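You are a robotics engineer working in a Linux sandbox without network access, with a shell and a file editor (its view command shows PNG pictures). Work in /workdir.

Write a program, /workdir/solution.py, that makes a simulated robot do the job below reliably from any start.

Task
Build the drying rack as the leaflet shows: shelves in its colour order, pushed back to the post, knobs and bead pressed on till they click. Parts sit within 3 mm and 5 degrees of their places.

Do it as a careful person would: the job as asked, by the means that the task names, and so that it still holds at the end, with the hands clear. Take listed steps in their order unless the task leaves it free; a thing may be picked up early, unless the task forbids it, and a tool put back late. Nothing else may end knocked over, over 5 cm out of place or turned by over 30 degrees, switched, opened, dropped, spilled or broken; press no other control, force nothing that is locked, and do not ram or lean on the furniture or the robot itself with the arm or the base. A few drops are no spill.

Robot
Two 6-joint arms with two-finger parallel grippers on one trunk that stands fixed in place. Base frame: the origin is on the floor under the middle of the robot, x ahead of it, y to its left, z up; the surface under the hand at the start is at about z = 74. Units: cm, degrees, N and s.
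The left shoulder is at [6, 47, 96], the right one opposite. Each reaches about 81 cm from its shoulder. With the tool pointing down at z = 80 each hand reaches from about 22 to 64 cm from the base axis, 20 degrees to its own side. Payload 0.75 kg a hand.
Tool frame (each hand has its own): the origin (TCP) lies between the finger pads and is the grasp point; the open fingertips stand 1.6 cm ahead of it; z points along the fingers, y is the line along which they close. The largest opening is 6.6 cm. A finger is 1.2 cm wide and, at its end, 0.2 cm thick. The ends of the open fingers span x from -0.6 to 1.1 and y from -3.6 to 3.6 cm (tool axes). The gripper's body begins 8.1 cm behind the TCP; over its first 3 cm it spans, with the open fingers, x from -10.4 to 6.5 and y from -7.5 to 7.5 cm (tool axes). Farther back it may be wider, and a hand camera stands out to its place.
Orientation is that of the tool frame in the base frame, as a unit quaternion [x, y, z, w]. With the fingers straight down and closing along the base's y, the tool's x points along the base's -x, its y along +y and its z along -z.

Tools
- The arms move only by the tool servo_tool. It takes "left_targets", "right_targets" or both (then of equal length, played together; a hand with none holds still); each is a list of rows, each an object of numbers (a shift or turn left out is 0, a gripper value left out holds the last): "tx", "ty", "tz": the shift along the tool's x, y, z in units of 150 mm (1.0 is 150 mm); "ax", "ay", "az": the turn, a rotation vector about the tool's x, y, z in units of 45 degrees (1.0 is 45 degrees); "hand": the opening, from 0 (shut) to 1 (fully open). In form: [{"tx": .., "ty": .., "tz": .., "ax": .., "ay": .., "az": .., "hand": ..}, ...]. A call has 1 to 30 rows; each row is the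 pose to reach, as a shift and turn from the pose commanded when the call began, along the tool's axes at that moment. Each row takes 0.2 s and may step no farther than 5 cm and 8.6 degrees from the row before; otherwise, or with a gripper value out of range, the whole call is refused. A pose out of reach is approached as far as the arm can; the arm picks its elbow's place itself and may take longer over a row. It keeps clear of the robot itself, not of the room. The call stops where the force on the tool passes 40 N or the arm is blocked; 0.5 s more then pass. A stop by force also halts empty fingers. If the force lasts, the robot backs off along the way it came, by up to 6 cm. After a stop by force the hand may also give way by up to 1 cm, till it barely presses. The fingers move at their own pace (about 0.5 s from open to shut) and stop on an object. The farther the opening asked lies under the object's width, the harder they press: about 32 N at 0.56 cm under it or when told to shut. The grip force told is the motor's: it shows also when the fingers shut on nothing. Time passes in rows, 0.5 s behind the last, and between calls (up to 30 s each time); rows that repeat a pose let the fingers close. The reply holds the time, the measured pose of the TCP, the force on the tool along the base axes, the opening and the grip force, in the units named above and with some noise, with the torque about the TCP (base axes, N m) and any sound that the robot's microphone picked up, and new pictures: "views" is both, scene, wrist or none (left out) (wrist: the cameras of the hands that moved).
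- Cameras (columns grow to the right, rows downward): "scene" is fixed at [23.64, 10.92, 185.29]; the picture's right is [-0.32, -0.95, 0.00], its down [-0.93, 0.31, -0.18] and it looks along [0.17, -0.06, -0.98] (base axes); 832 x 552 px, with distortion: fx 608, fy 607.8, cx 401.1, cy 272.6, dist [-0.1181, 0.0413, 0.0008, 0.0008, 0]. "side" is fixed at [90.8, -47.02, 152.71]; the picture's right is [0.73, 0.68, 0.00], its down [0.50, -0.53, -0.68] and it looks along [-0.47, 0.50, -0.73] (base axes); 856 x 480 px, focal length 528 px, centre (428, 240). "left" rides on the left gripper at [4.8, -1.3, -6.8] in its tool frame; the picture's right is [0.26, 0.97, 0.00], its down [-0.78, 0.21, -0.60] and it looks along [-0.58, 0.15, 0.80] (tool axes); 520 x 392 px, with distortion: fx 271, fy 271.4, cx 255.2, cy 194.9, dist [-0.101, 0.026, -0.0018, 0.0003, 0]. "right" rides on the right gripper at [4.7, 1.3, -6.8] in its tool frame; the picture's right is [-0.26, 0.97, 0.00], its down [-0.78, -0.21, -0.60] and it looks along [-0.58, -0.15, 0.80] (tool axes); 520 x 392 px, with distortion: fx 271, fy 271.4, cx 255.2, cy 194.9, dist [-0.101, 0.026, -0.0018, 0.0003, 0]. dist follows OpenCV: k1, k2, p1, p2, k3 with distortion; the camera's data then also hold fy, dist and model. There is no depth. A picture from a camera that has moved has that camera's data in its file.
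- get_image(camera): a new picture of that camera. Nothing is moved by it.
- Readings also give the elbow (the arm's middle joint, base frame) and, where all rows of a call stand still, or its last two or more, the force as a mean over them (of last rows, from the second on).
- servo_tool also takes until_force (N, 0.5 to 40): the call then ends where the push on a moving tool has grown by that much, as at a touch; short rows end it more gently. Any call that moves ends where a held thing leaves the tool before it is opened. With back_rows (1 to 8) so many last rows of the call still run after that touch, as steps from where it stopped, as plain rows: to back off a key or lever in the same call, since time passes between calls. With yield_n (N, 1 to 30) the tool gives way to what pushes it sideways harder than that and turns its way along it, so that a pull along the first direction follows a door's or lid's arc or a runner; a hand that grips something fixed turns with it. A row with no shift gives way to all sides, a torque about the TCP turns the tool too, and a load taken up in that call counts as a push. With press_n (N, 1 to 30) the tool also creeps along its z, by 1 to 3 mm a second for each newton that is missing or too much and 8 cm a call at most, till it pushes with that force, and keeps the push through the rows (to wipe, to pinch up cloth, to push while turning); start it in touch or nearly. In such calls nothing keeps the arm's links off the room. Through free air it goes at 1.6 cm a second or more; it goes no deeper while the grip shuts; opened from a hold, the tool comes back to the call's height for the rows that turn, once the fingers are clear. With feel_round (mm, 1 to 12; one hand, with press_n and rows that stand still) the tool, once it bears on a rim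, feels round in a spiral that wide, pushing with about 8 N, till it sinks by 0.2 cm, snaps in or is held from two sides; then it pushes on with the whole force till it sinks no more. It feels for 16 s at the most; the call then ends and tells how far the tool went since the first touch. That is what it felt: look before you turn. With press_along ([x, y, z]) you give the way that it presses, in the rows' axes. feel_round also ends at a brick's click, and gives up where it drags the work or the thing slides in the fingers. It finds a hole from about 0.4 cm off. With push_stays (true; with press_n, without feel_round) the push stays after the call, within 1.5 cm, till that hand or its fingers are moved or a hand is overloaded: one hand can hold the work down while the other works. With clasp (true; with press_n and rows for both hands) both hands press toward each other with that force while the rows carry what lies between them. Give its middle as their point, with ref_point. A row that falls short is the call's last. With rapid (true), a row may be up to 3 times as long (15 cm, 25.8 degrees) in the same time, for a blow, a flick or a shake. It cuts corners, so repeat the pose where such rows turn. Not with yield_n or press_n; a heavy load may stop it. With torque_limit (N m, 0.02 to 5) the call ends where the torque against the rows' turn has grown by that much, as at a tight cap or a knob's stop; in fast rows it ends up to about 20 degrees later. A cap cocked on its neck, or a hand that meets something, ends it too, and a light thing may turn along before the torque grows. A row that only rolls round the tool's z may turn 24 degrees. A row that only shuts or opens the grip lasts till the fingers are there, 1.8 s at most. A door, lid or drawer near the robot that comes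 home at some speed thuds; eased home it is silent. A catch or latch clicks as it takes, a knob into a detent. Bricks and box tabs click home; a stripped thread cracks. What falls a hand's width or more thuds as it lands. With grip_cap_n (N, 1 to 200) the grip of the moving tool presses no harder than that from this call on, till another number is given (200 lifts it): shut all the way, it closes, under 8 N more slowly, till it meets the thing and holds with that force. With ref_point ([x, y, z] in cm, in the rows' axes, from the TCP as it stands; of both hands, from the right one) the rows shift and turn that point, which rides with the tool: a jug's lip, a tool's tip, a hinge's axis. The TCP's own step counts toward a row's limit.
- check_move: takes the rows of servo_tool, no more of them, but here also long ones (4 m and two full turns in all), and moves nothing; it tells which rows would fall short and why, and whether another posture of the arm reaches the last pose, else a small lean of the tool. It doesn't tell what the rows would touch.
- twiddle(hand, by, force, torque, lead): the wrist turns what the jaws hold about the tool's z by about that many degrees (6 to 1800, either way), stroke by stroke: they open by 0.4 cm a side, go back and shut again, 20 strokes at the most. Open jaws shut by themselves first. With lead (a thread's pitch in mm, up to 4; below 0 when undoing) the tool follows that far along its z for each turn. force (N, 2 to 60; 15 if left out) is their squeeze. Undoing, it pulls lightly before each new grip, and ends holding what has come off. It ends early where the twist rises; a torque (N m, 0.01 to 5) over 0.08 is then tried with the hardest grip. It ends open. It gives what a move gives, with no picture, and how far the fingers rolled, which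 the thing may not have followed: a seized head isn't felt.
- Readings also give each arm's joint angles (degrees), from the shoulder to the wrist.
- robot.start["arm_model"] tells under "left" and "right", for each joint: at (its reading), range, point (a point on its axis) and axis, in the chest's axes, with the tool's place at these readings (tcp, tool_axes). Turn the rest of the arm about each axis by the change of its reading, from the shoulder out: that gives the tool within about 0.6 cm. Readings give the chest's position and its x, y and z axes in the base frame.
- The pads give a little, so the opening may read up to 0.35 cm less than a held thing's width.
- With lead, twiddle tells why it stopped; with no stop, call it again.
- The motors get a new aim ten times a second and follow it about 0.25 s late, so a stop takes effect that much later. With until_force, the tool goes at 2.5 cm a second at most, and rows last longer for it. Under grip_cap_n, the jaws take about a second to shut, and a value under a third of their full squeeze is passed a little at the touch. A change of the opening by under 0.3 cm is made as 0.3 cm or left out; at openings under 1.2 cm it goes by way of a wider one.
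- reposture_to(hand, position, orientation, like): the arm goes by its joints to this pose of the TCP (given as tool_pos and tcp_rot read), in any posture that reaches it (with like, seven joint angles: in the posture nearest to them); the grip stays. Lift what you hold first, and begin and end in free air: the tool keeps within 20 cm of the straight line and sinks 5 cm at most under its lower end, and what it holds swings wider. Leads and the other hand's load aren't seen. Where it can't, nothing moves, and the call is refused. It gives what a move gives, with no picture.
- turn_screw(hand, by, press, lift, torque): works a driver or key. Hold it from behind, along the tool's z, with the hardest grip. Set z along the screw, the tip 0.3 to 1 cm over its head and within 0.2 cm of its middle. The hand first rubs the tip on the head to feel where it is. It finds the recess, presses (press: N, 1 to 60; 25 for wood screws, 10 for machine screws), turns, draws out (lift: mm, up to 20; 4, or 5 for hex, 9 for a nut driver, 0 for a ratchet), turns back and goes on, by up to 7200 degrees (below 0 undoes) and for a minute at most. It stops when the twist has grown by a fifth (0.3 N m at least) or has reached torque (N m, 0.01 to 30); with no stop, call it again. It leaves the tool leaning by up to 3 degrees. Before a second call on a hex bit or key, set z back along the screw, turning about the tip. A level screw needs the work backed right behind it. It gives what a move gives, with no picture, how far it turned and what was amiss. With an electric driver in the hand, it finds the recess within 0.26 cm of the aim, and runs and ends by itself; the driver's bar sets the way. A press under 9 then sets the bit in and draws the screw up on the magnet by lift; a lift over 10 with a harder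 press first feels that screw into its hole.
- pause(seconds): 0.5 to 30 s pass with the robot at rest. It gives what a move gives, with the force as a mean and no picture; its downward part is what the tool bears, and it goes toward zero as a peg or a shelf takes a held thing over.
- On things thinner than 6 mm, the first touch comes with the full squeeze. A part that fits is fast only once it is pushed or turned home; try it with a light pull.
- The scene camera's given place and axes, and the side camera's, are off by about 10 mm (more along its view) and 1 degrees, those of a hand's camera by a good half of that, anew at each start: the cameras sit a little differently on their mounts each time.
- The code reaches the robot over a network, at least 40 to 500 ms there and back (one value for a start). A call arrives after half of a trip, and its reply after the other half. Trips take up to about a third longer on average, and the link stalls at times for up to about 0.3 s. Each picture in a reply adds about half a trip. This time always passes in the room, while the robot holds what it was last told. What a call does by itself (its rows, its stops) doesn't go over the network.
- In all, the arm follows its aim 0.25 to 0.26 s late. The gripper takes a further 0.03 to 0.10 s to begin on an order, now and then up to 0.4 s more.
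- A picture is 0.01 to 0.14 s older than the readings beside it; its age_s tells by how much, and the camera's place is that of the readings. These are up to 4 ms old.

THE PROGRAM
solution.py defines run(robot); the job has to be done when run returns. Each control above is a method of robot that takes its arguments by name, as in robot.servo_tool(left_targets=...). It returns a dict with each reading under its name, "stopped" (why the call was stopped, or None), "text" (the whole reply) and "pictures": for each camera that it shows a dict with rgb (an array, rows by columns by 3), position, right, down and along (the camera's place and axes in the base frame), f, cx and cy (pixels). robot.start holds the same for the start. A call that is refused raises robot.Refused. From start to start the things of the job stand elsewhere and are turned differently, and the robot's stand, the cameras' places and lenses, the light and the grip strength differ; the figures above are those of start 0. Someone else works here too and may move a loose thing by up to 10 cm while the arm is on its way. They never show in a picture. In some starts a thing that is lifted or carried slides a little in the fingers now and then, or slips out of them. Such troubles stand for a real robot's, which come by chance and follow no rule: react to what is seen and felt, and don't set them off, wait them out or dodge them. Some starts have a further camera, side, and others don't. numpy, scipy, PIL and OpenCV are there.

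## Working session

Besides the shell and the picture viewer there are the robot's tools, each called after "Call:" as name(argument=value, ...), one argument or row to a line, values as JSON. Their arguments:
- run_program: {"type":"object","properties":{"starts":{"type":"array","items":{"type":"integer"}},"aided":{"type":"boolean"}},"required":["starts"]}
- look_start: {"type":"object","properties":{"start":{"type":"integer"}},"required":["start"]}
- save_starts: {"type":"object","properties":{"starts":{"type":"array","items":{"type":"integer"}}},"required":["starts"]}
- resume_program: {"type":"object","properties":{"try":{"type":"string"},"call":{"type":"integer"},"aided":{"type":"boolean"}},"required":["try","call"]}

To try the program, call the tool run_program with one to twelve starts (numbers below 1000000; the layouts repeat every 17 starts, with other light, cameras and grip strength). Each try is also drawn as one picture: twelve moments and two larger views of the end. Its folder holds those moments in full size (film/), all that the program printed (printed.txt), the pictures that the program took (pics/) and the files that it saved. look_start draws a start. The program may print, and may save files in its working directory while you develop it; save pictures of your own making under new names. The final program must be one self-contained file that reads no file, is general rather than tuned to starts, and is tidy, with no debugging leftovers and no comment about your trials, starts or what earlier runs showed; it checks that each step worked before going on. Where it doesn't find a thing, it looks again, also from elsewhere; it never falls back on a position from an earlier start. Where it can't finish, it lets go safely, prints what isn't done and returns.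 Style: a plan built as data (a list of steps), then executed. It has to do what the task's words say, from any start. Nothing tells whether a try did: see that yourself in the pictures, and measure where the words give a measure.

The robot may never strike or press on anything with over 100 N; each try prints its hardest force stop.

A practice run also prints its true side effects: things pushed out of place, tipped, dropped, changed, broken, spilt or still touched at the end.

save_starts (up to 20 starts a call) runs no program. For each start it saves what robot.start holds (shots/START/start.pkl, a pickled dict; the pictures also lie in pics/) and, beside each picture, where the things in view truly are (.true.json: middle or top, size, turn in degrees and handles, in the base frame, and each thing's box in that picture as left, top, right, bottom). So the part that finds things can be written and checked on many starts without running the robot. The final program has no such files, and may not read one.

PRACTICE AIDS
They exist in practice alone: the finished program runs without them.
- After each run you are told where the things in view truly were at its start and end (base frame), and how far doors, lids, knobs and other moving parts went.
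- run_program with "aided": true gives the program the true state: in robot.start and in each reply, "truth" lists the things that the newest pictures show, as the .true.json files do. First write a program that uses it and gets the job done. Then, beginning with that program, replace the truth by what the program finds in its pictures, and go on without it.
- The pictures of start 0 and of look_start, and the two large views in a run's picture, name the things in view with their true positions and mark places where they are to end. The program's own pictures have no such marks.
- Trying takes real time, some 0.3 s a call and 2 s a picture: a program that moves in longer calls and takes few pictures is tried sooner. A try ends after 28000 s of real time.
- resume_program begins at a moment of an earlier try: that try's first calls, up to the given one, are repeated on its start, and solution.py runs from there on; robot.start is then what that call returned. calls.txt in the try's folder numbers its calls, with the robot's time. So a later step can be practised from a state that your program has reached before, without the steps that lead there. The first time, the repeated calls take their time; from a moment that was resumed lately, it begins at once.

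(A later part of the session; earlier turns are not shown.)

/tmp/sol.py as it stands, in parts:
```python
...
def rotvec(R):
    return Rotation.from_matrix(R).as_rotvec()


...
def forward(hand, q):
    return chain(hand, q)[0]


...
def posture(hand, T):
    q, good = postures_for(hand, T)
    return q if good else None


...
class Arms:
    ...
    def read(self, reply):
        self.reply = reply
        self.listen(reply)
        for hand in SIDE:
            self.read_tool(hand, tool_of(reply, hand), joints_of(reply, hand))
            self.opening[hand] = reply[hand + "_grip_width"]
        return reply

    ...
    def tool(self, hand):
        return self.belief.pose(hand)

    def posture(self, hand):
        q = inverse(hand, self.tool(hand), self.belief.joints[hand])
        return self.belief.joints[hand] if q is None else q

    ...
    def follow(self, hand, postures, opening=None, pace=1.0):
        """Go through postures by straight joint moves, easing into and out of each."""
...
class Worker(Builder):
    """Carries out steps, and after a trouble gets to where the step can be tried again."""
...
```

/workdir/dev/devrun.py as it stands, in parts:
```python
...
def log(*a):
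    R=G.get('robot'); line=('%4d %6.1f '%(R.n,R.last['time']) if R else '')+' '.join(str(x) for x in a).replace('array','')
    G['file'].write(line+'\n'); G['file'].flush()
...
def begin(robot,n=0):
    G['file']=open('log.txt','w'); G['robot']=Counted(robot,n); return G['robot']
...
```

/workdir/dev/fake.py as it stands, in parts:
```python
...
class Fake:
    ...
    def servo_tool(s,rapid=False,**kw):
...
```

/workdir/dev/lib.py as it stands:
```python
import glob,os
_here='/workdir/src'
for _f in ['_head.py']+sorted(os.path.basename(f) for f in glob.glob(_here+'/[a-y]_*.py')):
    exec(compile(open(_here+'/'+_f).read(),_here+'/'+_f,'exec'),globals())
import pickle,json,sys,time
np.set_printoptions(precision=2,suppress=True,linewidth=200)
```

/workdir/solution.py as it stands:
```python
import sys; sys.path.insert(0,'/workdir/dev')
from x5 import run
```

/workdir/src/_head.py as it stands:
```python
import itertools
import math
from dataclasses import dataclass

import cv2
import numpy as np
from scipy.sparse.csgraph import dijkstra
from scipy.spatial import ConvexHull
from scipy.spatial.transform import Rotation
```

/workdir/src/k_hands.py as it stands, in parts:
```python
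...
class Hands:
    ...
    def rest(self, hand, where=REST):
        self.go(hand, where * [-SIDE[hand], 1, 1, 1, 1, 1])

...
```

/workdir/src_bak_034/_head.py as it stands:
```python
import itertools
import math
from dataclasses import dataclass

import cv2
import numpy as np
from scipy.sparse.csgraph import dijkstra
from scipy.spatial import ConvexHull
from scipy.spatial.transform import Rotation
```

```bash
cd /workdir; cat dev/x7.py; cat dev/x5.py; cat dev/y2.py; cat dev/devrun.py; ls runs; grep -l feel_round runs/*/calls.txt | head
```

```text
from devrun import *
def run(robot):
    s=robot.start; hand=[h for h in SIDE if s[h+'_grip_width']<3][0]; T=tool_of(s,hand)
    tr=lambda r:[(x['name'][:5],x['centre'],x.get('yaw'),x.get('tilt')) for x in r['truth'] if x['name'] in('stop post','rack base','side panel')]
    print(s['time'],T[:3,3],tr(s))
    r=robot.servo_tool(**{hand+'_targets':[{'tx':0.0}]*3},press_n=8,feel_round=4,press_along=[float(v) for v in T[:3,:3].T@-EZ])
    print([l for l in r['text'].split('\n') if not l.startswith((OTHER[hand],'chest','truth'))][:14]); print(tr(r))
from devrun import *
def run(robot):
    R=begin(robot); steps(Worker(R),PLAN)
from devrun import *
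def run(robot):
    b,step=resume(robot); steps(b,PLAN[[short(s) for s in PLAN].index(step):])
"""Development harness: tracing, truth start, checkpoints."""
import lib
from lib import *
import traceback
class Counted:
    def __init__(s,robot,n=0): s.robot=robot; s.n=n; s.start=robot.start; s.Refused=robot.Refused; s.last=robot.start; s.truth={}
    def __getattr__(s,k):
        f=getattr(s.robot,k)
        def g(**kw):
            r=f(**kw); s.n+=1
            if 'time' in r: s.last=r
            extra={a:b for a,b in r.items() if not a.startswith(('left_','right_','chest','time','text','pictures','truth','stopped','taken','stops so','left joints','right joints'))}
            if extra or r['stopped']: log('   !',k,r['stopped'],extra)
            CALLS.append((s.n,k,kw,{a:b for a,b in r.items() if a not in('pictures','text')}))
            return r
        return g
CALLS=[]; G={}
def log(*a):
    R=G.get('robot'); line=('%4d %6.1f '%(R.n,R.last['time']) if R else '')+' '.join(str(x) for x in a).replace('array','')
    G['file'].write(line+'\n'); G['file'].flush()
U=np.array([1,1,1,57.3,57.3,57.3])
def trace(kind,*a):
    if kind=='see':
        cam,name,view,m,prior,sur=a
        log('  see',cam,name,'sup %.2f n %d far %.0f sur %.0f'%(m.support,len(m.points),norm(m.points.mean(0)),sur),offset(prior,m.pose)*U)
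        if G.get('view') is not view: G['view']=view; G['im']=cv2.resize(view.rgb[...,::-1],None,fx=2,fy=2,interpolation=cv2.INTER_CUBIC)
        for u,v in (view.project(m.points)+0.5)*2-0.5: cv2.circle(G['im'],(int(round(u)),int(round(v))),1,(0,255,0) if m.support>=lib.SURE else (255,0,255),-1)
        os.makedirs('ov',exist_ok=True); cv2.imwrite('ov/%03d_%s.jpg'%(G['robot'].n,cam),G['im'])
    elif kind=='nose':
        b,h=a; seat=b.seats[h.name]; P=b.belief.pose('nose','mouth')@inv(h.put); sh=b.short(h); S=seat.before(sh)
        log('  nose %5.2f'%sh,apply(P,seat.nose)-apply(S,seat.nose),offset(S,P)[3:]/DEG,b.arms.reply[h.hand+'_contact_force'],'lean %.2f'%(b.way(h.name)@(b.belief.pose(seat.parent)-b.belief.pose('base')@b.in_rack(seat.parent))[:3,3]),'sd',np.sqrt(np.diag((lambda L:L@b.belief.doubt('nose','mouth')@L.T)(lever(apply(P,seat.nose)-(P@h.put)[:3,3])))[:3]))
    elif kind=='press':
        b,sunk,N,goals=a
        log('  press',N,'sunk %.2f'%sunk,*[(hand,offset(goals[hand],b.arms.tool(hand))*U,b.arms.reply[hand+'_contact_force']) for hand in goals])
    elif kind=='spot':
        cam,name,sc,T=a; t=G.get('truth',{}).get(name)
        log('  spot',cam,name,sc,'' if T is None else T[:3,3],'' if t is None or T is None else 'err %s %.0f'%(T[:3,3]-t[:3,3],gap(T,t)[1]/DEG))
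    elif kind=='hole':
        view,name,T,ratio=a; u,v=view.project(T[:3,3]).astype(int); im=np.pad(view.rgb,((40,40),(40,40),(0,0)))[v:v+80,u:u+80,::-1]
        log('  hole',name,'%.2f slant %.2f'%(ratio,unit(inv(T)[:3,3])[2])); os.makedirs('ov',exist_ok=True); cv2.imwrite('ov/hole_%03d_%03d.png'%(G['robot'].n,ratio*100),im)
    elif kind=='trouble': log('TROUBLE',a[0])
    elif kind=='seat': log('  seat',a[0],a[1]*U)
    else: log(' ',kind,*a)
lib.trace=trace
def start_truth(layout):
    th={}
    for f in glob.glob(f'/workdir/shots/{layout}/pics/*.true.json'):
        for t in json.load(open(f))['things']: th[t['name'],tuple(t['centre'])]=t
    return list(th.values())
def which_layout(start):
    b=[t for t in start['truth'] if t['name']=='rack base'][0]['centre']
    return min(range(17),key=lambda s:norm(np.array([t for t in start_truth(s) if t['name']=='rack base'][0]['centre'])-b))
def colour_of(layout,t):
    st=pickle.load(open(f'/workdir/shots/{layout}/start.pkl','rb')); best=None
    for cam in('scene','side'):
        p=st['pictures'][cam]; v=View(p)
        for tt in json.load(open(f'/workdir/shots/{layout}/pics/000_{cam}.true.json'))['things']:
            if tt['name']==t['name'] and tt['centre']==t['centre'] and 'box' in tt:
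                x0,y0,x1,y1=tt['box']; px=v.rgb[max(y0,0):y1,max(x0,0):x1].reshape(-1,3).astype(float); r,g,b=px.T; s=px.sum(1)+30
                sc={'blue':((b-r)/s>0.2)&(b>g*1.2)&(g>r),'green':((g-r)/s>0.15)&(g>b*1.2),'yellow':((g-b)/s>0.24)&(r>g),'red':((r-g)/s>0.3)}
                for c,m in sc.items():
                    if (c in('blue','yellow'))==(t['centre'][1]>np.mean([u['centre'][1] for u in start_truth(layout) if u['name']=='side panel'])) and len(m) and (best is None or m.mean()>best[0]): best=(m.mean(),c)
    return best[1] if best else '?'
def true_poses(layout):
    out={}; T=start_truth(layout); pans=sorted([t for t in T if t['name']=='side panel'],key=lambda t:-t['centre'][1])
    for t,nm,sg in zip(pans,('left','right'),(1,-1)):
        yaw=(t['yaw']-(0 if sg>0 else 180))*DEG; P=flat(*t['centre'][:2],74.6+TENON,yaw)@shift(-0.4*sg,0,0); out[nm+' panel']=P
        out[nm+' board']=moved(P@shift(12.5*sg,-10,0),EZ*(74-P[2,3]))
    for t in T:
        n=t['name']; c=np.array(t['centre']); yaw=t.get('yaw',0)*DEG
        if n=='rack base': out['base']=flat(c[0],c[1],76,yaw)
        if n=='stop post': out['post']=flat(c[0],c[1],74.6,0)
        if n=='yoke': out['yoke']=flat(c[0],c[1],76.03,yaw)
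        if n=='handle rod': out['rod']=frame(c,out['left board'][:3,0],EZ)@shift(z=-6.42)
        if n=='end bead': out['bead']=frame(c,out['right board'][:3,0],EZ)
        if n=='slatted shelf': out[colour_of(layout,t)+' shelf']=flat(c[0],c[1],c[2]-0.89,yaw)@shift(0,2.28,0)
        if n=='shelf knob': out[colour_of(layout,t)+' knob']=flat(*c,0)@turn(EX,(t['tilt'] if t['tilt']>60 else 0)*DEG)
    for kind in(' shelf',' knob'):
        if '?'+kind in out: out[[c+kind for c in COLOURS if c+kind not in out][0]]=out.pop('?'+kind)
    return out
def init_from_truth(b,layout):
    for n,T in true_poses(layout).items():
        b.belief.put(n,T,spread((0.15,0.15,0.05),(0.3,0.3,1.0)) if 'shelf' not in n and 'knob' not in n else spread(0.2,(3,3,1)))
def save(b,step):
    R=G['robot']; b.arms.robot=b.eyes.robot=None; rep=b.arms.reply; b.arms.reply=None
    pickle.dump(b,open('ck_%03d_%s.pkl'%(R.n,step.replace(' ','_')),'wb')); b.arms.robot=b.eyes.robot=R; b.arms.reply=rep
def begin(robot,n=0):
    G['file']=open('log.txt','w'); G['robot']=Counted(robot,n); return G['robot']
def load(robot,path):
    n=int(os.path.basename(path)[3:6]); R=begin(robot,n); b=pickle.load(open(path,'rb')); b.arms.robot=b.eyes.robot=R; b.belief.__dict__.setdefault("seen_from",{}); b.eyes.__dict__.setdefault("details",{}); b.eyes.__dict__.setdefault("slack",{}); b.__dict__.setdefault('clicked',set()); b.arms.__dict__.setdefault('clicks',0); b.fixed=[FURNITURE]; b.__dict__.setdefault('clutter',Boxes.of()); b.__dict__.setdefault('decoys',[]); b.__dict__.setdefault('overhead',['scene']); b.arms.read(R.start); return b
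def finish():
    pickle.dump(CALLS,open('calls.pkl','wb'))
SHORT={'look over the table':'survey','read the leaflet':'leaflet','set the base straight':'base','press the bead on':'bead','check the rack':'check','take the hands away':'end'}
for i,c in enumerate(COLOURS): SHORT['slide shelf %d in'%(i+1)]=c+' shelf'; SHORT['press knob %d on'%(i+1)]=c+' knob'
def short(step): return SHORT.get(step.text,step.text.replace('fit the ',''))
def steps(b,plan):
    try:
        for step in plan:
            save(b,short(step)); log('STEP',short(step))
            if b.perform(step): log('GIVE UP'); b.give_up(); print('failed',step.text); break
    except Exception as e:
        log(traceback.format_exc()); print('crashed',step.text,repr(e))
    finish()
def find_ck(start):
    """The newest checkpoint that was saved at the moment this resumed try begins."""
    best=None
    for f in sorted(glob.glob('/workdir/runs/*/ck_*.pkl')):
        d=os.path.dirname(f); n=int(os.path.basename(f)[3:6])
        if not os.path.exists(d+'/log.txt'): continue
        if d not in G: G[d]={int(l[:4]):float(l[5:12]) for l in open(d+'/log.txt') if l[:4].strip().isdigit() and ' STEP ' in l}
        if abs(G[d].get(n,-9)-start['time'])<3.0:
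            b=pickle.load(open(f,'rb'))
            e=sum(norm(b.belief.joints[h]-joints_of(start,h)) for h in SIDE)+abs(G[d][n]-start['time'])*0.001
            if best is None or e<=best[0]+1e-9: best=e,f
    return best[1]
def resume(robot):
    f=find_ck(robot.start); b=load(robot,f); log('from',f); b.__class__=Worker
    for k,v in dict(site=None,unexamined=set(),lost=set(),failed=[],engaged=None,latest=None).items(): b.__dict__.setdefault(k,v)
    b.seats=dict(SEATS)
    for i,c in enumerate(COLOURS): b.seats[c+' shelf']=shelf_seat(i); b.seats[c+' knob']=knob_seat(c)
    for c in COLOURS:
        n=c+' shelf'
        if b.belief.parent.get(n,1) is None: T=b.belief.pose(n); b.belief.loosen(n,spread((0,0,0.5),0)); b.belief.assume(None,n,flat(*T[:2,3],b.ground(T[:3,3]),yaw_of(T)),spread((50,50,0.08),(1,1,500)))
    for n in b.seats:
        if b.placed(n) and n.split()[-1] in LOOSE: b.eyes.slack[n]=LOOSE[n.split()[-1]]
    return b,os.path.basename(f)[7:-4].replace('_',' ')
def guess_layout(start):
    p=np.array(start['pictures']['scene']['position'])
    for f in glob.glob('/workdir/shots/*/start.pkl'):
        if norm(np.array(pickle.load(open(f,'rb'))['pictures']['scene']['position'])-p)<0.05: return int(f.split('/')[-2])%17
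_resume=resume
def resume(robot):
    b,s=_resume(robot)
    for n in BOARDS:
        if n not in b.eyes.slack:
            b.eyes.slack[n]=spread((0.5, 0.5, 0.03), (0.1, 0.1, 2)); T=b.belief.pose(n); b.belief.assume(None,n,flat(*T[:2,3],TABLE,yaw_of(T)),FLAT)
    return b,s
002_start15
003_start15
004_start15
004_start32
005_start1
005_start10
005_start2
005_start3
005_start4
005_start7
006_start15
007_start15
008_start0
008_start15
009_start15
010_start0
010_start15
010_start2
010_start9
011_start15
012_start15
013_start15
014_start9
015_start15
016_start15
017_start15
017_start9
018_start0
018_start15
018_start9
019_start0
019_start15
019_start6
019_start9
020_start13
020_start15
020_start16
020_start9
021_start0
021_start15
021_start6
021_start9
022_start15
022_start9
023_start15
023_start9
024_start15
024_start9
025_start15
026_start15
027_start0
027_start15
027_start6
027_start9
028_start0
031_start10
031_start2
031_start22
031_start42
032_start10
032_start2
032_start22
032_start42
033_start51
033_start53
033_start60
033_start66
034_start69
034_start71
034_start73
034_start78
035_start73
036_start55
036_start57
036_start58
036_start59
```

```bash
cd /workdir; cat dev/lib.py dev/ed.py dev/summ.py dev/lg.sh; ls dev; python dev/summ.py runs/036_* | head -80
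```

```text
import glob,os
_here='/workdir/src'
for _f in ['_head.py']+sorted(os.path.basename(f) for f in glob.glob(_here+'/[a-y]_*.py')):
    exec(compile(open(_here+'/'+_f).read(),_here+'/'+_f,'exec'),globals())
import pickle,json,sys,time
np.set_printoptions(precision=2,suppress=True,linewidth=200)
def sub(p,*pairs):
    p='/workdir/src/'+p; s=open(p).read()
    for a,b in pairs:
        assert a in s,(p,a); s=s.replace(a,b)
    open(p,'w').write(s)
def between(p,a,b,new):
    p='/workdir/src/'+p; s=open(p).read(); i=s.index(a); j=s.index(b,i) if b else len(s)
    open(p,'w').write(s[:i]+new+s[j:])
import sys,re
for d in sys.argv[1:]:
    out=[]; cur=None
    for l in open(d+'/log.txt'):
        if ' STEP ' in l:
            cur=dict(name=l.split('STEP ')[1].strip(),n=int(l[:4]),t=float(l[5:12]),peck=0,wig=0,poke=0,grip=0,notes=[],N=None,end=0); out.append(cur)
        if cur is None: continue
        try: cur['end']=float(l[5:12])
        except ValueError: pass
        cur['peck']+='note peck' in l; cur['wig']+='wiggled' in l; cur['poke']+='miss poke' in l; cur['grip']+='note grip' in l
        if '  press ' in l: cur['N']=l.split('press ')[1].split()[0]
        if 'heard' in l: cur['notes'].append(re.findall("heard': '([^']*)",l)[0])
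        if 'stopped in' in l: cur['notes'].append('STOP')
        if 'TROUBLE' in l: cur['notes'].append('T:'+l.split('TROUBLE ')[1].strip()[:50])
    sh=lambda n:n.replace(' panel','P').replace(' shelf','S').replace(' knob','K').replace('left','L').replace('right','R')
    print(d.split('/')[-1],'; '.join('%s@%d %ds'%(sh(c['name']),c['n'],c['end']-c['t'])+''.join(' %s%d'%(k[:2] if k!='wig' else 'w',c[k]) for k in('grip','peck','wig','poke') if c[k]>(k in('grip','peck')))+(' N'+c['N'] if c['N'] else '')+(' '+','.join(c['notes']) if c['notes'] else '') for c in out))
# usage: lg.sh run step-regex next-regex [grep -v pattern]
awk "/STEP $2/{f=1;next} /STEP /{f=0} f" /workdir/runs/$1/log.txt | grep -v "${3:- see }" | sed "s/ sd \[.*//; s/  */ /g; s/\[ /[/g; s/ \]/]/g; s/'//g; s/[()]//g; s/, / /g" | cut -c1-${W:-150}
__pycache__
_b.py
armerr.pkl
ba.pkl
ba.py
ba2.py
ba3.pkl
ba3.py
build.py
cad.py
cams.pkl
cols.pkl
det.py
devrun.py
e.py
e1.py
e2.py
e3.py
ed.py
fake.py
fing.pkl
fing.py
fk.sh
leads.py
lg.sh
lib.py
mont.py
s1.py
s2.py
s3.py
summ.py
sup.py
t1.py
t10.py
t11.py
t12.py
t13.py
t13b.py
t14.py
t15.py
t16.py
t17.py
t18.py
t19.py
t2.py
t20.py
t21.py
t22.py
t23.py
t24.py
t25.py
t26.py
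t27.py
t28.py
t3.py
t30.py
t31.py
t32.py
t33.py
t34.py
t35.py
t36.py
t37.py
t38.py
t39.py
t4.py
t40.py
t41.py
t42.py
t5.py
t6.py
t7.py
t8.py
t9.py
u1.py
u2.py
u3.py
x10.py
x11.py
x12.py
x13.py
x2.py
x3.py
x4.py
x5.py
x6.py
x7.py
x8.py
x9.py
xbot.py
y1.py
y2.py
036_start55 survey@0 25s; leaflet@9 0s; base@10 77s gr2; LP@39 105s pe3 w5; RP@98 62s pe2 w2; post@132 46s; yoke@158 152s gr3 T:out of the right arm's reach; rod@242 115s pe2 w1 po1; bead@321 140s pe2 w1 po5 N10 snap; blueS@406 98s gr2; blueK@464 115s po2 N12 snap; greenS@527 90s T:the base is not where it was; greenK@580 56s N6 snap; yellowS@613 82s; yellowK@659 91s pe2 w2 N14 snap; redS@712 71s; redK@753 115s po2 N10 snap; check@820 9s; end@834 0s
036_start57 survey@0 29s; leaflet@9 0s; base@10 80s gr2; LP@41 537s pe30 w33 po1 T:the left panel does not go in; RP@322 870s pe30 w31 T:the right panel does not go in,T:the right panel does not go in,T:the right panel is not where it was,T:the right panel cannot be found,T:the right panel cannot be found,T:the right panel cannot be found,T:the right panel cannot be found,T:the right panel cannot be found
036_start58 survey@0 27s; leaflet@9 0s; base@10 58s; LP@28 67s w2; RP@68 67s pe2 w1; post@107 339s pe15 w15 T:the post does not go in,T:the post is not where it was,T:the post cannot be taken to its place as it lies,T:the post cannot be taken to its place as it lies,T:the post cannot be taken to its place as it lies,T:the post cannot be taken to its place as it lies,T:the post cannot be taken to its place as it lies,T:the post cannot be taken to its place as it lies
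036_start59 survey@0 26s; leaflet@9 0s; base@10 77s gr2; LP@39 66s pe2 w1; RP@75 49s; post@101 55s; yoke@127 82s w2; rod@171 133s pe3 w2 po1; bead@252 103s po2 N16 snap; blueS@309 124s gr2; blueK@373 111s pe2 w1 po1 N10 snap; greenS@431 170s pop,T:the green shelf is not where it was,T:the green shelf is not where it was,T:the green shelf is not where it was,T:the green shelf is not where it was,T:the green shelf is not where it was,T:the green shelf is not where it was,T:the green shelf is not where it was,T:the green shelf is not where it was
```

```bash
cd /workdir; head -5 runs/036_start58/calls.txt; ls runs/036_start58; for d in runs/0[01]*; do if [ ! -f $d/log.txt ]; then echo "== $d"; head -c 1500 $d/printed.txt; fi; done 2>/dev/null | cut -c1-600 | tail -40
```

```text
1 3.4 s servo_tool
2 6.5 s servo_tool
3 6.9 s get_image
4 19.5 s servo_tool
5 19.9 s get_image
calls.pkl
calls.txt
ck_000_survey.pkl
ck_009_leaflet.pkl
ck_010_base.pkl
ck_028_left_panel.pkl
ck_068_right_panel.pkl
ck_107_post.pkl
film
film.png
log.txt
ov
pics
printed.txt
solution.py
== runs/002_start15
== runs/003_start15
/workdir/runs/003_start15 True 2 3.13.15 (main, Aug  5 2026, 12:25:43) [GCC 15.3.0]
[{'name': 'rack base', 'centre': [49.6, -3.4, 75.0], 'size': [17.6, 15.2, 2.0], 'yaw': -90.0, 'tilt': 0, 'foot_top_z': [74.0, 76.0]}, {'name': 'side panel', 'centre': [49.0, 38.1, 85.4], 'size': [1.7, 11.0, 21.5], 'yaw': -90.0, 'tilt': 0, 'foot_top_z': [74.6, 96.1]}, {'name': 'side panel', 'centre': [49.0, -44.1, 85.4], 'size': [1.7, 11.0, 21.5], 'yaw': 90.0, 'tilt': 0, 'foot_top_z': [74.6, 96.1]}, {'name': 'stop post', 'centre': [45.5, 14.5, 82.1], 'size': [1.2, 1.2, 15.0], 'yaw': -90.0, 'tilt': 0, 'foot_top_z': [74.6, 89.6]}, {'name': 'yoke', 'centre': [51.8, -30.0, 76.0], 'size': [16.0, 5.2
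38 left cmd [ 36.  20. 100.] err [ 0.09 -0.13 -0.7   0.46  0.8  -0.34] F [6.5, -6.6, 1.5] w 6.6 None [] t 77.7
== runs/004_start32
38 left cmd [ 36.  20. 100.] err [ 0.12 -0.15 -0.68  0.8   0.8  -0.46] F [7.5, -7.6, 1.1] w 6.6 None [] t 81.1
== runs/005_start1
[(6.6, 6.6, 0.0, 1.4), (4.61, 4.61, 0.0, 3.6), (3.0, 3.0, 0.1, 5.8), (1.7, 1.7, 0.1, 8.0), (0.0, 0.0, 25.1, 10.4)] 4.393979787826538 00:34:07
== runs/005_start10
[(6.6, 6.6, 0.1, 1.2), (4.6, 4.6, 0.1, 2.6), (2.99, 2.99, 0.1, 4.0), (1.69, 1.69, 0.0, 5.4), (0.0, 0.0, 25.9, 6.9)] 2.6993744373321533 00:34:04
== runs/005_start2
[(6.6, 6.6, 0.1, 1.2), (4.6, 4.6, 0.0, 2.7), (3.0, 3.0, 0.1, 4.1), (1.7, 1.7, 0.0, 5.6), (0.0, 0.0, 20.7, 7.2)] 3.3298869132995605 00:34:27
== runs/005_start3
[(6.6, 6.6, 0.0, 1.3), (4.6, 4.6, 0.1, 3.0), (3.0, 3.0, 0.1, 4.7), (1.7, 1.7, 0.2, 6.5), (0.0, 0.0, 24.1, 8.2)] 3.7018353939056396 00:34:07
== runs/005_start4
[(6.6, 6.6, 0.0, 1.2), (4.6, 4.6, 0.2, 2.7), (3.0, 3.0, 0.0, 4.2), (1.7, 1.7, 0.0, 5.8), (0.0, 0.0, 24.5, 7.3)] 2.663863182067871 00:34:31
== runs/005_start7
[(6.61, 6.61, 0.1, 1.3), (4.59, 4.59, 0.0, 3.0), (3.0, 3.0, 0.2, 4.8), (1.71, 1.71, 0.0, 6.6), (0.0, 0.0, 26.0, 8.3)] 2.9768173694610596 00:34:05
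== runs/011_start15
165.4 [50.95  1.15 90.91] [('rack ', [45.5, 0.8, 75.0], -91.0, 0), ('side ', [44.7, 6.5, 85.1], -90.0, 0), ('side ', [44.6, -4.9, 85.1], 89.0, 0), ('stop ', [51.0, 0.6, 83.8], -121.0, 1)]
['time: 183.0', 'left_tool_pos: [51.15, 0.57, 90.17]', 'left_tcp_rot: [0.599, 0.761, -0.15, 0.198]', 'left_contact_force: [8.2, -7.8, 14.2]', 'left_mean force: [-0.68, 0.21, 9.94]', 'left_moment: [-0.09, 0.18, -0.07]', 'left_grip_width: 1.06', 'left_gripper_force: 33.0', 'left_joint angles: [41.0, 49.7, 0.0, 46.3, 18.1, 60.8, -41.1]', 'left_elbow: [26.19, 29.49, 110.8]', "left joints allow a turn about the tool's z of: [130.0, -210.0]", 'the left tool went since the first touch: [0.1, -0.36, -0.37]']
[('rack ', [45.5, 0.8, 75.0], -91.0, 0), ('side ', [44.7, 6.5, 85.1], -90.0, 0), ('side ', [44.6, -4.9, 85.1], 89.0, 0), ('stop ', [51.1, 0.2, 83.5], -106.0, 2)]
```

```bash
cd /workdir; W=140 bash dev/lg.sh 036_start58 "post" | head -90
```

```text
 107 225.0 note choice post left cost 6.7 grip 7 stops 2
 115 242.5 miss take [0.02 0.13 -0.11]
 117 245.1 note grip post 1.08 for 1.19 force 28.7
 125 257.1 nose 4.81 [-0.08 -0.17 0.] [-0.41 -0.21 -0.42] [-10.3 9.2 -2.9] lean 0.00
 125 257.1 note peck post 1.8 [0. 0.] mouth [0.04 0.02 0.]
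 128 261.9 nose 1.85 [0.04 -0.17 0.] [-0.34 0.3 -0.22] [13.6 -10.8 0.6] lean 0.00
 131 267.3 nose 2.11 [-0.26 0.15 -0.] [-0.1 0.44 -0.02] [13.4 -12.0 0.4] lean 0.00
 134 272.5 nose 2.38 [0.11 -0.15 0.] [-0.34 -0.14 -0.16] [14.4 -12.6 0.8] lean 0.00
 135 276.7 nose 1.96 [0.3 -0. -0.] [0.05 -0.49 -0.16] [13.4 -11.8 3.1] lean 0.00
 136 281.0 note wiggled
 138 281.0 nose 1.97 [0.22 -0.12 0.] [-0.45 -0.04 0.12] [-5.0 5.1 4.0] lean 0.00
 138 281.0 note peck post 1.8 [0. 0.] mouth [0.05 0.04 0.01]
 141 286.6 nose 2.59 [0.14 0.07 -0.] [0.12 -0.78 0.15] [1.3 -0.7 -3.1] lean 0.00
 142 291.4 nose 2.02 [0.35 0.06 -0.] [0.23 -0.83 0.07] [12.7 -11.5 3.9] lean 0.00
 143 294.0 nose 3.08 [0.54 0.4 -0.] [1. -1.06 -0.31] [6.8 -5.5 1.2] lean 0.00
 144 298.3 note wiggled
 146 298.3 nose 2.56 [0.04 -0.19 0.] [-0.36 0.41 -0.25] [14.0 -12.4 0.3] lean 0.00
 146 298.3 note peck post 1.8 [0. 0.] mouth [0.05 0.04 0.01]
 149 303.6 nose 2.29 [0.18 -0.09 0.] [-0.39 -0.18 0.12] [13.3 -12.7 -0.1] lean 0.00
 150 307.8 nose 2.00 [0.3 0.21 -0.] [0.55 -0.44 -0.11] [11.9 -11.1 3.2] lean 0.00
 151 312.1 note wiggled
 153 312.1 nose 1.99 [0.14 0.02 -0.] [0.2 -0.02 0.34] [-5.2 4.6 3.0] lean 0.00
 153 312.1 note peck post 1.8 [0.1 0.] mouth [0.06 0.05 0.01]
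 156 317.6 nose 2.34 [0.01 -0.08 0.] [0.05 0.01 0.07] [14.0 -12.7 0.2] lean 0.00
 157 321.9 nose 1.98 [0.23 0.09 -0.] [0.34 -0.4 -0.04] [13.1 -13.1 2.7] lean 0.00
 158 326.2 note wiggled
 160 326.2 nose 1.96 [0.12 0. -0.] [0.04 -0.05 -0.58] [9.6 -8.8 8.8] lean 0.00
 160 326.2 note peck post 1.8 [-0.05 0.09] mouth [0.06 0.05 0.01]
 163 331.6 nose 2.57 [-0.07 0.27 -0.] [0.16 0.31 -0.14] [13.2 -12.7 0.8] lean 0.00
 164 335.6 nose 1.92 [0.16 0.23 -0.] [0.35 -0.39 -0.04] [12.4 -12.3 1.4] lean 0.00
 165 339.9 note wiggled
 167 339.9 nose 2.01 [-1.53 -0.41 0.] [-2.03 7.73 -0.7] [-3.9 4.0 5.2] lean 0.00
 167 339.9 note peck post 1.8 [-0.05 -0.09] mouth [0.06 0.05 0.01]
 170 345.1 nose 3.09 [-0.01 0.19 -0.] [0.23 0.58 0.56] [1.1 -0.6 3.2] lean 0.00
 171 350.2 nose 2.02 [0.62 0.15 -0.] [0.35 -1.17 -0.1] [4.3 -3.9 8.6] lean 0.00
 172 352.4 nose 1.98 [0.71 0.18 -0.] [0.45 -1.15 0.1] [8.1 -5.2 10.0] lean 0.00
 173 356.7 note wiggled
 175 356.7 nose 1.69 [0.08 -0.08 0.] [-0.03 0.27 -0.31] [0.5 -0.3 1.2] lean 0.00
 175 356.7 note peck post 1.8 [0.05 0.09] mouth [0.06 0.05 0.01]
 178 362.1 nose 2.68 [0.07 0.18 -0.] [0.19 -0.51 0.01] [1.7 -0.7 2.9] lean 0.00
 179 366.3 nose 1.99 [0.47 0.24 -0.] [0.6 -1.2 0.15] [-5.8 3.4 5.0] lean 0.00
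 180 370.6 note wiggled
 182 370.6 nose 1.96 [0.07 -0.12 0.] [-0.39 -0.15 1.13] [6.8 -5.6 10.3] lean 0.00
 182 370.6 note peck post 1.8 [-0.1 0.] mouth [0.06 0.05 0.01]
 185 376.1 nose 2.59 [0.11 0.18 -0.] [0.35 -0.27 -0.14] [1.2 -2.7 2.9] lean 0.00
 186 380.4 nose 1.97 [0.61 0.27 -0.] [0.61 -0.93 -0.05] [5.1 -3.9 10.3] lean 0.00
 187 384.8 note wiggled
 189 384.8 nose 1.95 [0.12 -0.1 0.] [-0.35 0.32 0.27] [6.2 -3.1 8.7] lean 0.00
 189 384.8 note peck post 1.8 [0.05 -0.09] mouth [0.06 0.05 0.01]
 192 390.2 nose 2.33 [-0.06 0.01 -0.] [0.25 -0.17 0.54] [0.9 0.8 3.0] lean 0.00
 193 394.3 nose 1.77 [0.23 -0.05 0.] [0.06 -0.5 0.16] [2.5 -1.5 6.6] lean 0.00
 194 398.7 note wiggled
 196 398.7 nose 1.71 [0.06 -0.11 0.] [-0.35 -0.3 0.36] [4.6 -2.2 9.8] lean 0.00
 196 398.7 note peck post 1.8 [0.18 0.] mouth [0.06 0.05 0.01]
 199 403.9 nose 2.40 [0.05 -0.38 0.] [-0.55 -0.18 -0.04] [-0.4 -0.2 3.2] lean 0.00
 202 408.9 nose 2.39 [-0.16 -0.02 0.] [0.14 -0.12 0.23] [0.3 -0.3 2.3] lean 0.00
 203 413.0 nose 1.93 [0.21 -0.06 0.] [0.19 -0.58 -0.2] [3.5 -1.6 7.2] lean 0.00
 204 417.4 note wiggled
 206 417.4 nose 1.94 [-0.14 -0.28 0.] [-0.71 0.18 0.09] [1.9 -1.4 8.8] lean 0.00
 206 417.4 note peck post 1.8 [-0.09 0.16] mouth [0.06 0.05 0.01]
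 209 422.6 nose 2.49 [0.01 0.11 -0.] [0.02 -0.09 -0.16] [1.5 -1.2 2.6] lean 0.00
 210 426.6 nose 1.88 [0.29 0.29 -0.] [0.22 -0.49 -0.03] [1.4 -1.6 7.3] lean 0.00
 211 430.9 note wiggled
 213 430.9 nose 1.90 [0.03 -0.18 0.] [-0.62 0.59 -0.46] [3.4 -2.5 5.4] lean 0.00
 213 430.9 note peck post 1.8 [-0.09 -0.16] mouth [0.06 0.05 0.01]
 216 436.2 nose 2.49 [0.2 -0.07 0.] [0.15 -0.07 0.11] [1.5 -0.6 3.5] lean 0.00
 217 440.3 nose 2.19 [0.82 -0.02 -0.] [0.05 -1.22 0.43] [5.3 -4.5 13.0] lean 0.00
 218 442.4 nose 2.16 [0.74 -0.02 -0.] [-0.01 -1.06 0.59] [6.1 -5.5 12.9] lean 0.00
 219 446.8 note wiggled
 221 446.8 nose 2.03 [0.17 -0.45 0.] [-0.91 0.32 -0.11] [-8.0 6.5 1.7] lean 0.00
 221 446.8 note peck post 1.8 [0.09 0.16] mouth [0.06 0.05 0.01]
 224 452.2 nose 2.50 [-0.03 -0.01 0.] [-0.09 -0.43 -0.1] [1.8 -1.3 3.3] lean 0.00
 225 456.2 nose 2.28 [0.52 0.04 -0.] [-0.09 -1.47 0.66] [4.3 -1.5 12.1] lean 0.00
 226 458.3 nose 2.26 [0.44 -0.03 -0.] [-0.22 -1.28 0.44] [1.9 -2.4 10.7] lean 0.00
 227 462.6 note wiggled
 229 462.6 nose 2.09 [-0.07 -0.27 0.] [-0.53 0.22 0.09] [-7.4 4.9 1.6] lean 0.00
 229 462.6 note peck post 1.8 [-0.18 0.] mouth [0.06 0.05 0.01]
 232 467.9 nose 2.51 [0.09 0.15 -0.] [-0.06 0.12 0.01] [0.8 -0.6 2.9] lean 0.00
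 233 472.1 nose 2.25 [0.61 0.11 -0.] [-0.07 -0.78 0.06] [2.0 -1.3 7.8] lean 0.00
 234 474.6 nose 2.20 [0.41 0.09 -0.] [-0.22 -0.86 0.55] [-4.5 4.2 7.7] lean 0.00
 235 479.0 note wiggled
 237 479.0 nose 2.14 [0.48 0.02 -0.] [-0.81 -0.77 1.41] [0.3 -0.1 8.2] lean 0.00
 237 479.0 note peck post 1.8 [0.09 -0.16] mouth [0.06 0.05 0.01]
 240 484.2 nose 2.42 [0.17 -0.42 0.] [-0.64 0.2 0.13] [1.8 -0.6 2.1] lean 0.00
 243 489.3 nose 2.39 [0.16 -0.32 0.] [-0.2 -0.04 0.07] [1.5 -1.8 1.8] lean 0.00
 244 493.4 nose 2.28 [0.65 -0.26 0.] [-0.35 -1.1 0.52] [5.2 -5.1 12.3] lean 0.00
 245 495.9 nose 2.31 [0.65 -0.11 0.] [0.07 -1.15 0.59] [1.0 -2.4 10.3] lean 0.00
 246 500.2 note wiggled
 248 500.2 nose 2.19 [0.24 -0.3 0.] [-0.6 -0.22 0.27] [-5.3 3.5 4.7] lean 0.00
 248 500.2 TROUBLE the post does not go in
```

```bash
cd /workdir; cat > dev/x20.py <<'E'
from devrun import *
def run(robot):
    R=begin(robot); b=Worker(R); arms=b.arms; hand='left'
    b.fixed=[FURNITURE]
    b.rest('right',ASIDE)
    q=np.array([-41,45,46,-18,61,41])*DEG; q[1]-=6*DEG
    arms.follow(hand,[arms.posture(hand),q-np.array([0,8,0,0,0,0])*DEG,q])
    cmd=b.belief.joints[hand]+arms.lead[hand].now; q0=b.belief.joints[hand].copy(); c0=cmd.copy()
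    log('lead',arms.lead[hand].now/DEG,'tool',arms.tool(hand)[:3,3])
    out=[]
    def go(j,d,rows=2):
        nonlocal cmd
        new=cmd.copy(); new[j]+=d*DEG
        D=inv(forward(hand,cmd))@forward(hand,new); w=rotvec(D[:3,:3])
        row=dict(zip(("tx","ty","tz","ax","ay","az"),map(float,np.r_[D[:3,3]/15,w/(45*DEG)])))
        r=arms.read(R.servo_tool(left_targets=[row]*rows)); cmd=new
        out.append((j,(cmd-c0)/DEG,(b.belief.joints[hand]-q0)/DEG,r['left_contact_force']))
        log(j,'%6.2f'%((cmd-c0)[j]/DEG),np.round((b.belief.joints[hand]-q0)/DEG,3).tolist(),r['left_contact_force'])
    for j,d,n in((0,0.04,10),(4,0.06,10),(2,0.12,10)):
        for s in(1,-1):
            for _ in range(n): go(j,s*d)
    for d in(0.3,0.3,0.3,-1,-1,-1,-0.5,-0.5,1,1,1,0.3,0.3,0.3): go(1,d)
    pickle.dump(out,open('steps.pkl','wb'))
E
sed -i 's/from [a-z0-9]* import run/from x20 import run/' solution.py; cat solution.py
```

```text
import sys; sys.path.insert(0,'/workdir/dev')
from x20 import run
```

Call:
run_program(
  starts=[58,57],
)

```text
start 58: the program ran to its end; ended at 105 s after 76 calls; force stops 0; side effects: none; picture: runs/037_start58/film.png
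truly, at the start (base frame, cm): rack base middle [54.6, -2.6, 75.0], turned -92.0 degrees; side panel middle [54.6, 39.6, 85.4], turned -88.0 degrees; side panel middle [54.0, -44.1, 85.4], turned 90.0 degrees; stop post middle [52.0, 15.9, 82.1], turned -88.0 degrees; yoke middle [56.8, -30.0, 76.0], turned -90.0 degrees; handle rod middle [58.3, 24.5, 76.1], turned 2.0 degrees; slatted shelf middle [35.2, 14.3, 75.5], turned -3.0 degrees; slatted shelf middle [38.8, -42.9, 75.5], turned -157.0 degrees; slatted shelf middle [38.6, 34.7, 75.5], turned 148.0 degrees; slatted shelf middle [37.2, -24.7, 75.5], turned -90.0 degrees; end bead middle [50.1, -20.5, 75.7], turned -180.0 degrees; shelf knob middle [52.6, 27.7, 75.5], turned -98.0 degrees; shelf knob middle [50.3, -16.0, 75.2], turned -6.0 degrees; shelf knob middle [58.6, 36.1, 75.5], turned -66.0 degrees; shelf knob middle [50.0, -36.0, 75.5], turned 90.0 degrees; rack board middle [45.1, 27.1, 75.1], turned -88.0 degrees
truly, at the end (base frame, cm): rack base middle [54.6, -2.6, 75.0], turned -92.0 degrees; side panel middle [54.6, 39.6, 85.4], turned -88.0 degrees; side panel middle [54.0, -44.1, 85.4], turned 90.0 degrees; stop post middle [52.0, 15.9, 82.1], turned -88.0 degrees; yoke middle [56.8, -30.0, 76.0], turned -90.0 degrees; handle rod middle [58.3, 24.5, 76.1], turned 2.0 degrees; slatted shelf middle [35.2, 14.3, 75.5], turned -3.0 degrees; slatted shelf middle [38.8, -42.9, 75.5], turned -157.0 degrees; slatted shelf middle [38.6, 34.7, 75.5], turned 148.0 degrees; slatted shelf middle [37.2, -24.7, 75.5], turned -90.0 degrees; end bead middle [50.1, -20.5, 75.7], turned -180.0 degrees; shelf knob middle [52.6, 27.7, 75.5], turned -98.0 degrees; shelf knob middle [50.3, -16.0, 75.2],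 turned -6.0 degrees; shelf knob middle [58.6, 36.1, 75.5], turned -66.0 degrees; shelf knob middle [50.0, -36.0, 75.5], turned 90.0 degrees; leaflet middle [80.5, 4.0, 87.3], turned -87.0 degrees

start 57: the program ran to its end; ended at 109 s after 76 calls; force stops 0; side effects: none; picture: runs/037_start57/film.png
truly, at the start (base frame, cm): rack base middle [49.4, -9.5, 75.0], turned 179.0 degrees; side panel middle [54.0, 33.1, 85.4], turned -90.0 degrees; side panel middle [54.0, -49.1, 85.4], turned 90.0 degrees; stop post middle [50.5, 9.5, 82.1], turned -90.0 degrees; yoke middle [56.8, -35.0, 76.0], turned -90.0 degrees; handle rod middle [57.1, 17.9, 76.1], turned 0.0 degrees; slatted shelf middle [34.4, 12.5, 75.5], turned -171.0 degrees; slatted shelf middle [39.9, -53.1, 75.5], turned 176.0 degrees; slatted shelf middle [37.0, 34.0, 75.5], turned -166.0 degrees; slatted shelf middle [37.2, -29.7, 75.5], turned -90.0 degrees; end bead middle [50.1, -25.5, 75.7], turned -180.0 degrees; shelf knob middle [53.1, 21.9, 75.5], turned -84.0 degrees; shelf knob middle [34.6, -17.9, 74.9], turned 59.0 degrees; shelf knob middle [61.6, 18.5, 75.2], turned -117.0 degrees; shelf knob middle [48.4, -37.0, 75.5], turned 33.0 degrees; rack board middle [44.0, -37.0, 75.1], turned -90.0 degrees
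truly, at the end (base frame, cm): rack base middle [49.4, -9.5, 75.0], turned 179.0 degrees; side panel middle [54.0, 33.1, 85.4], turned -90.0 degrees; side panel middle [54.0, -49.1, 85.4], turned 90.0 degrees; stop post middle [50.5, 9.5, 82.1], turned -90.0 degrees; yoke middle [56.8, -35.0, 76.0], turned -90.0 degrees; handle rod middle [57.1, 17.9, 76.1], turned 0.0 degrees; slatted shelf middle [34.4, 12.5, 75.5], turned -171.0 degrees; slatted shelf middle [39.9, -53.1, 75.5], turned 176.0 degrees; slatted shelf middle [37.0, 34.0, 75.5], turned -166.0 degrees; slatted shelf middle [37.2, -29.7, 75.5], turned -90.0 degrees; end bead middle [50.1, -25.5, 75.7], turned -180.0 degrees; shelf knob middle [53.1, 21.9, 75.5], turned -84.0 degrees; shelf knob middle [34.6, -17.9, 74.9], turned 59.0 degrees; shelf knob middle [61.6, 18.5, 75.2], turned -117.0 degrees; shelf knob middle [48.4, -37.0, 75.5], turned 33.0 degrees; rack board middle [44.0, 21.0, 75.1], turned -90.0 degrees
```

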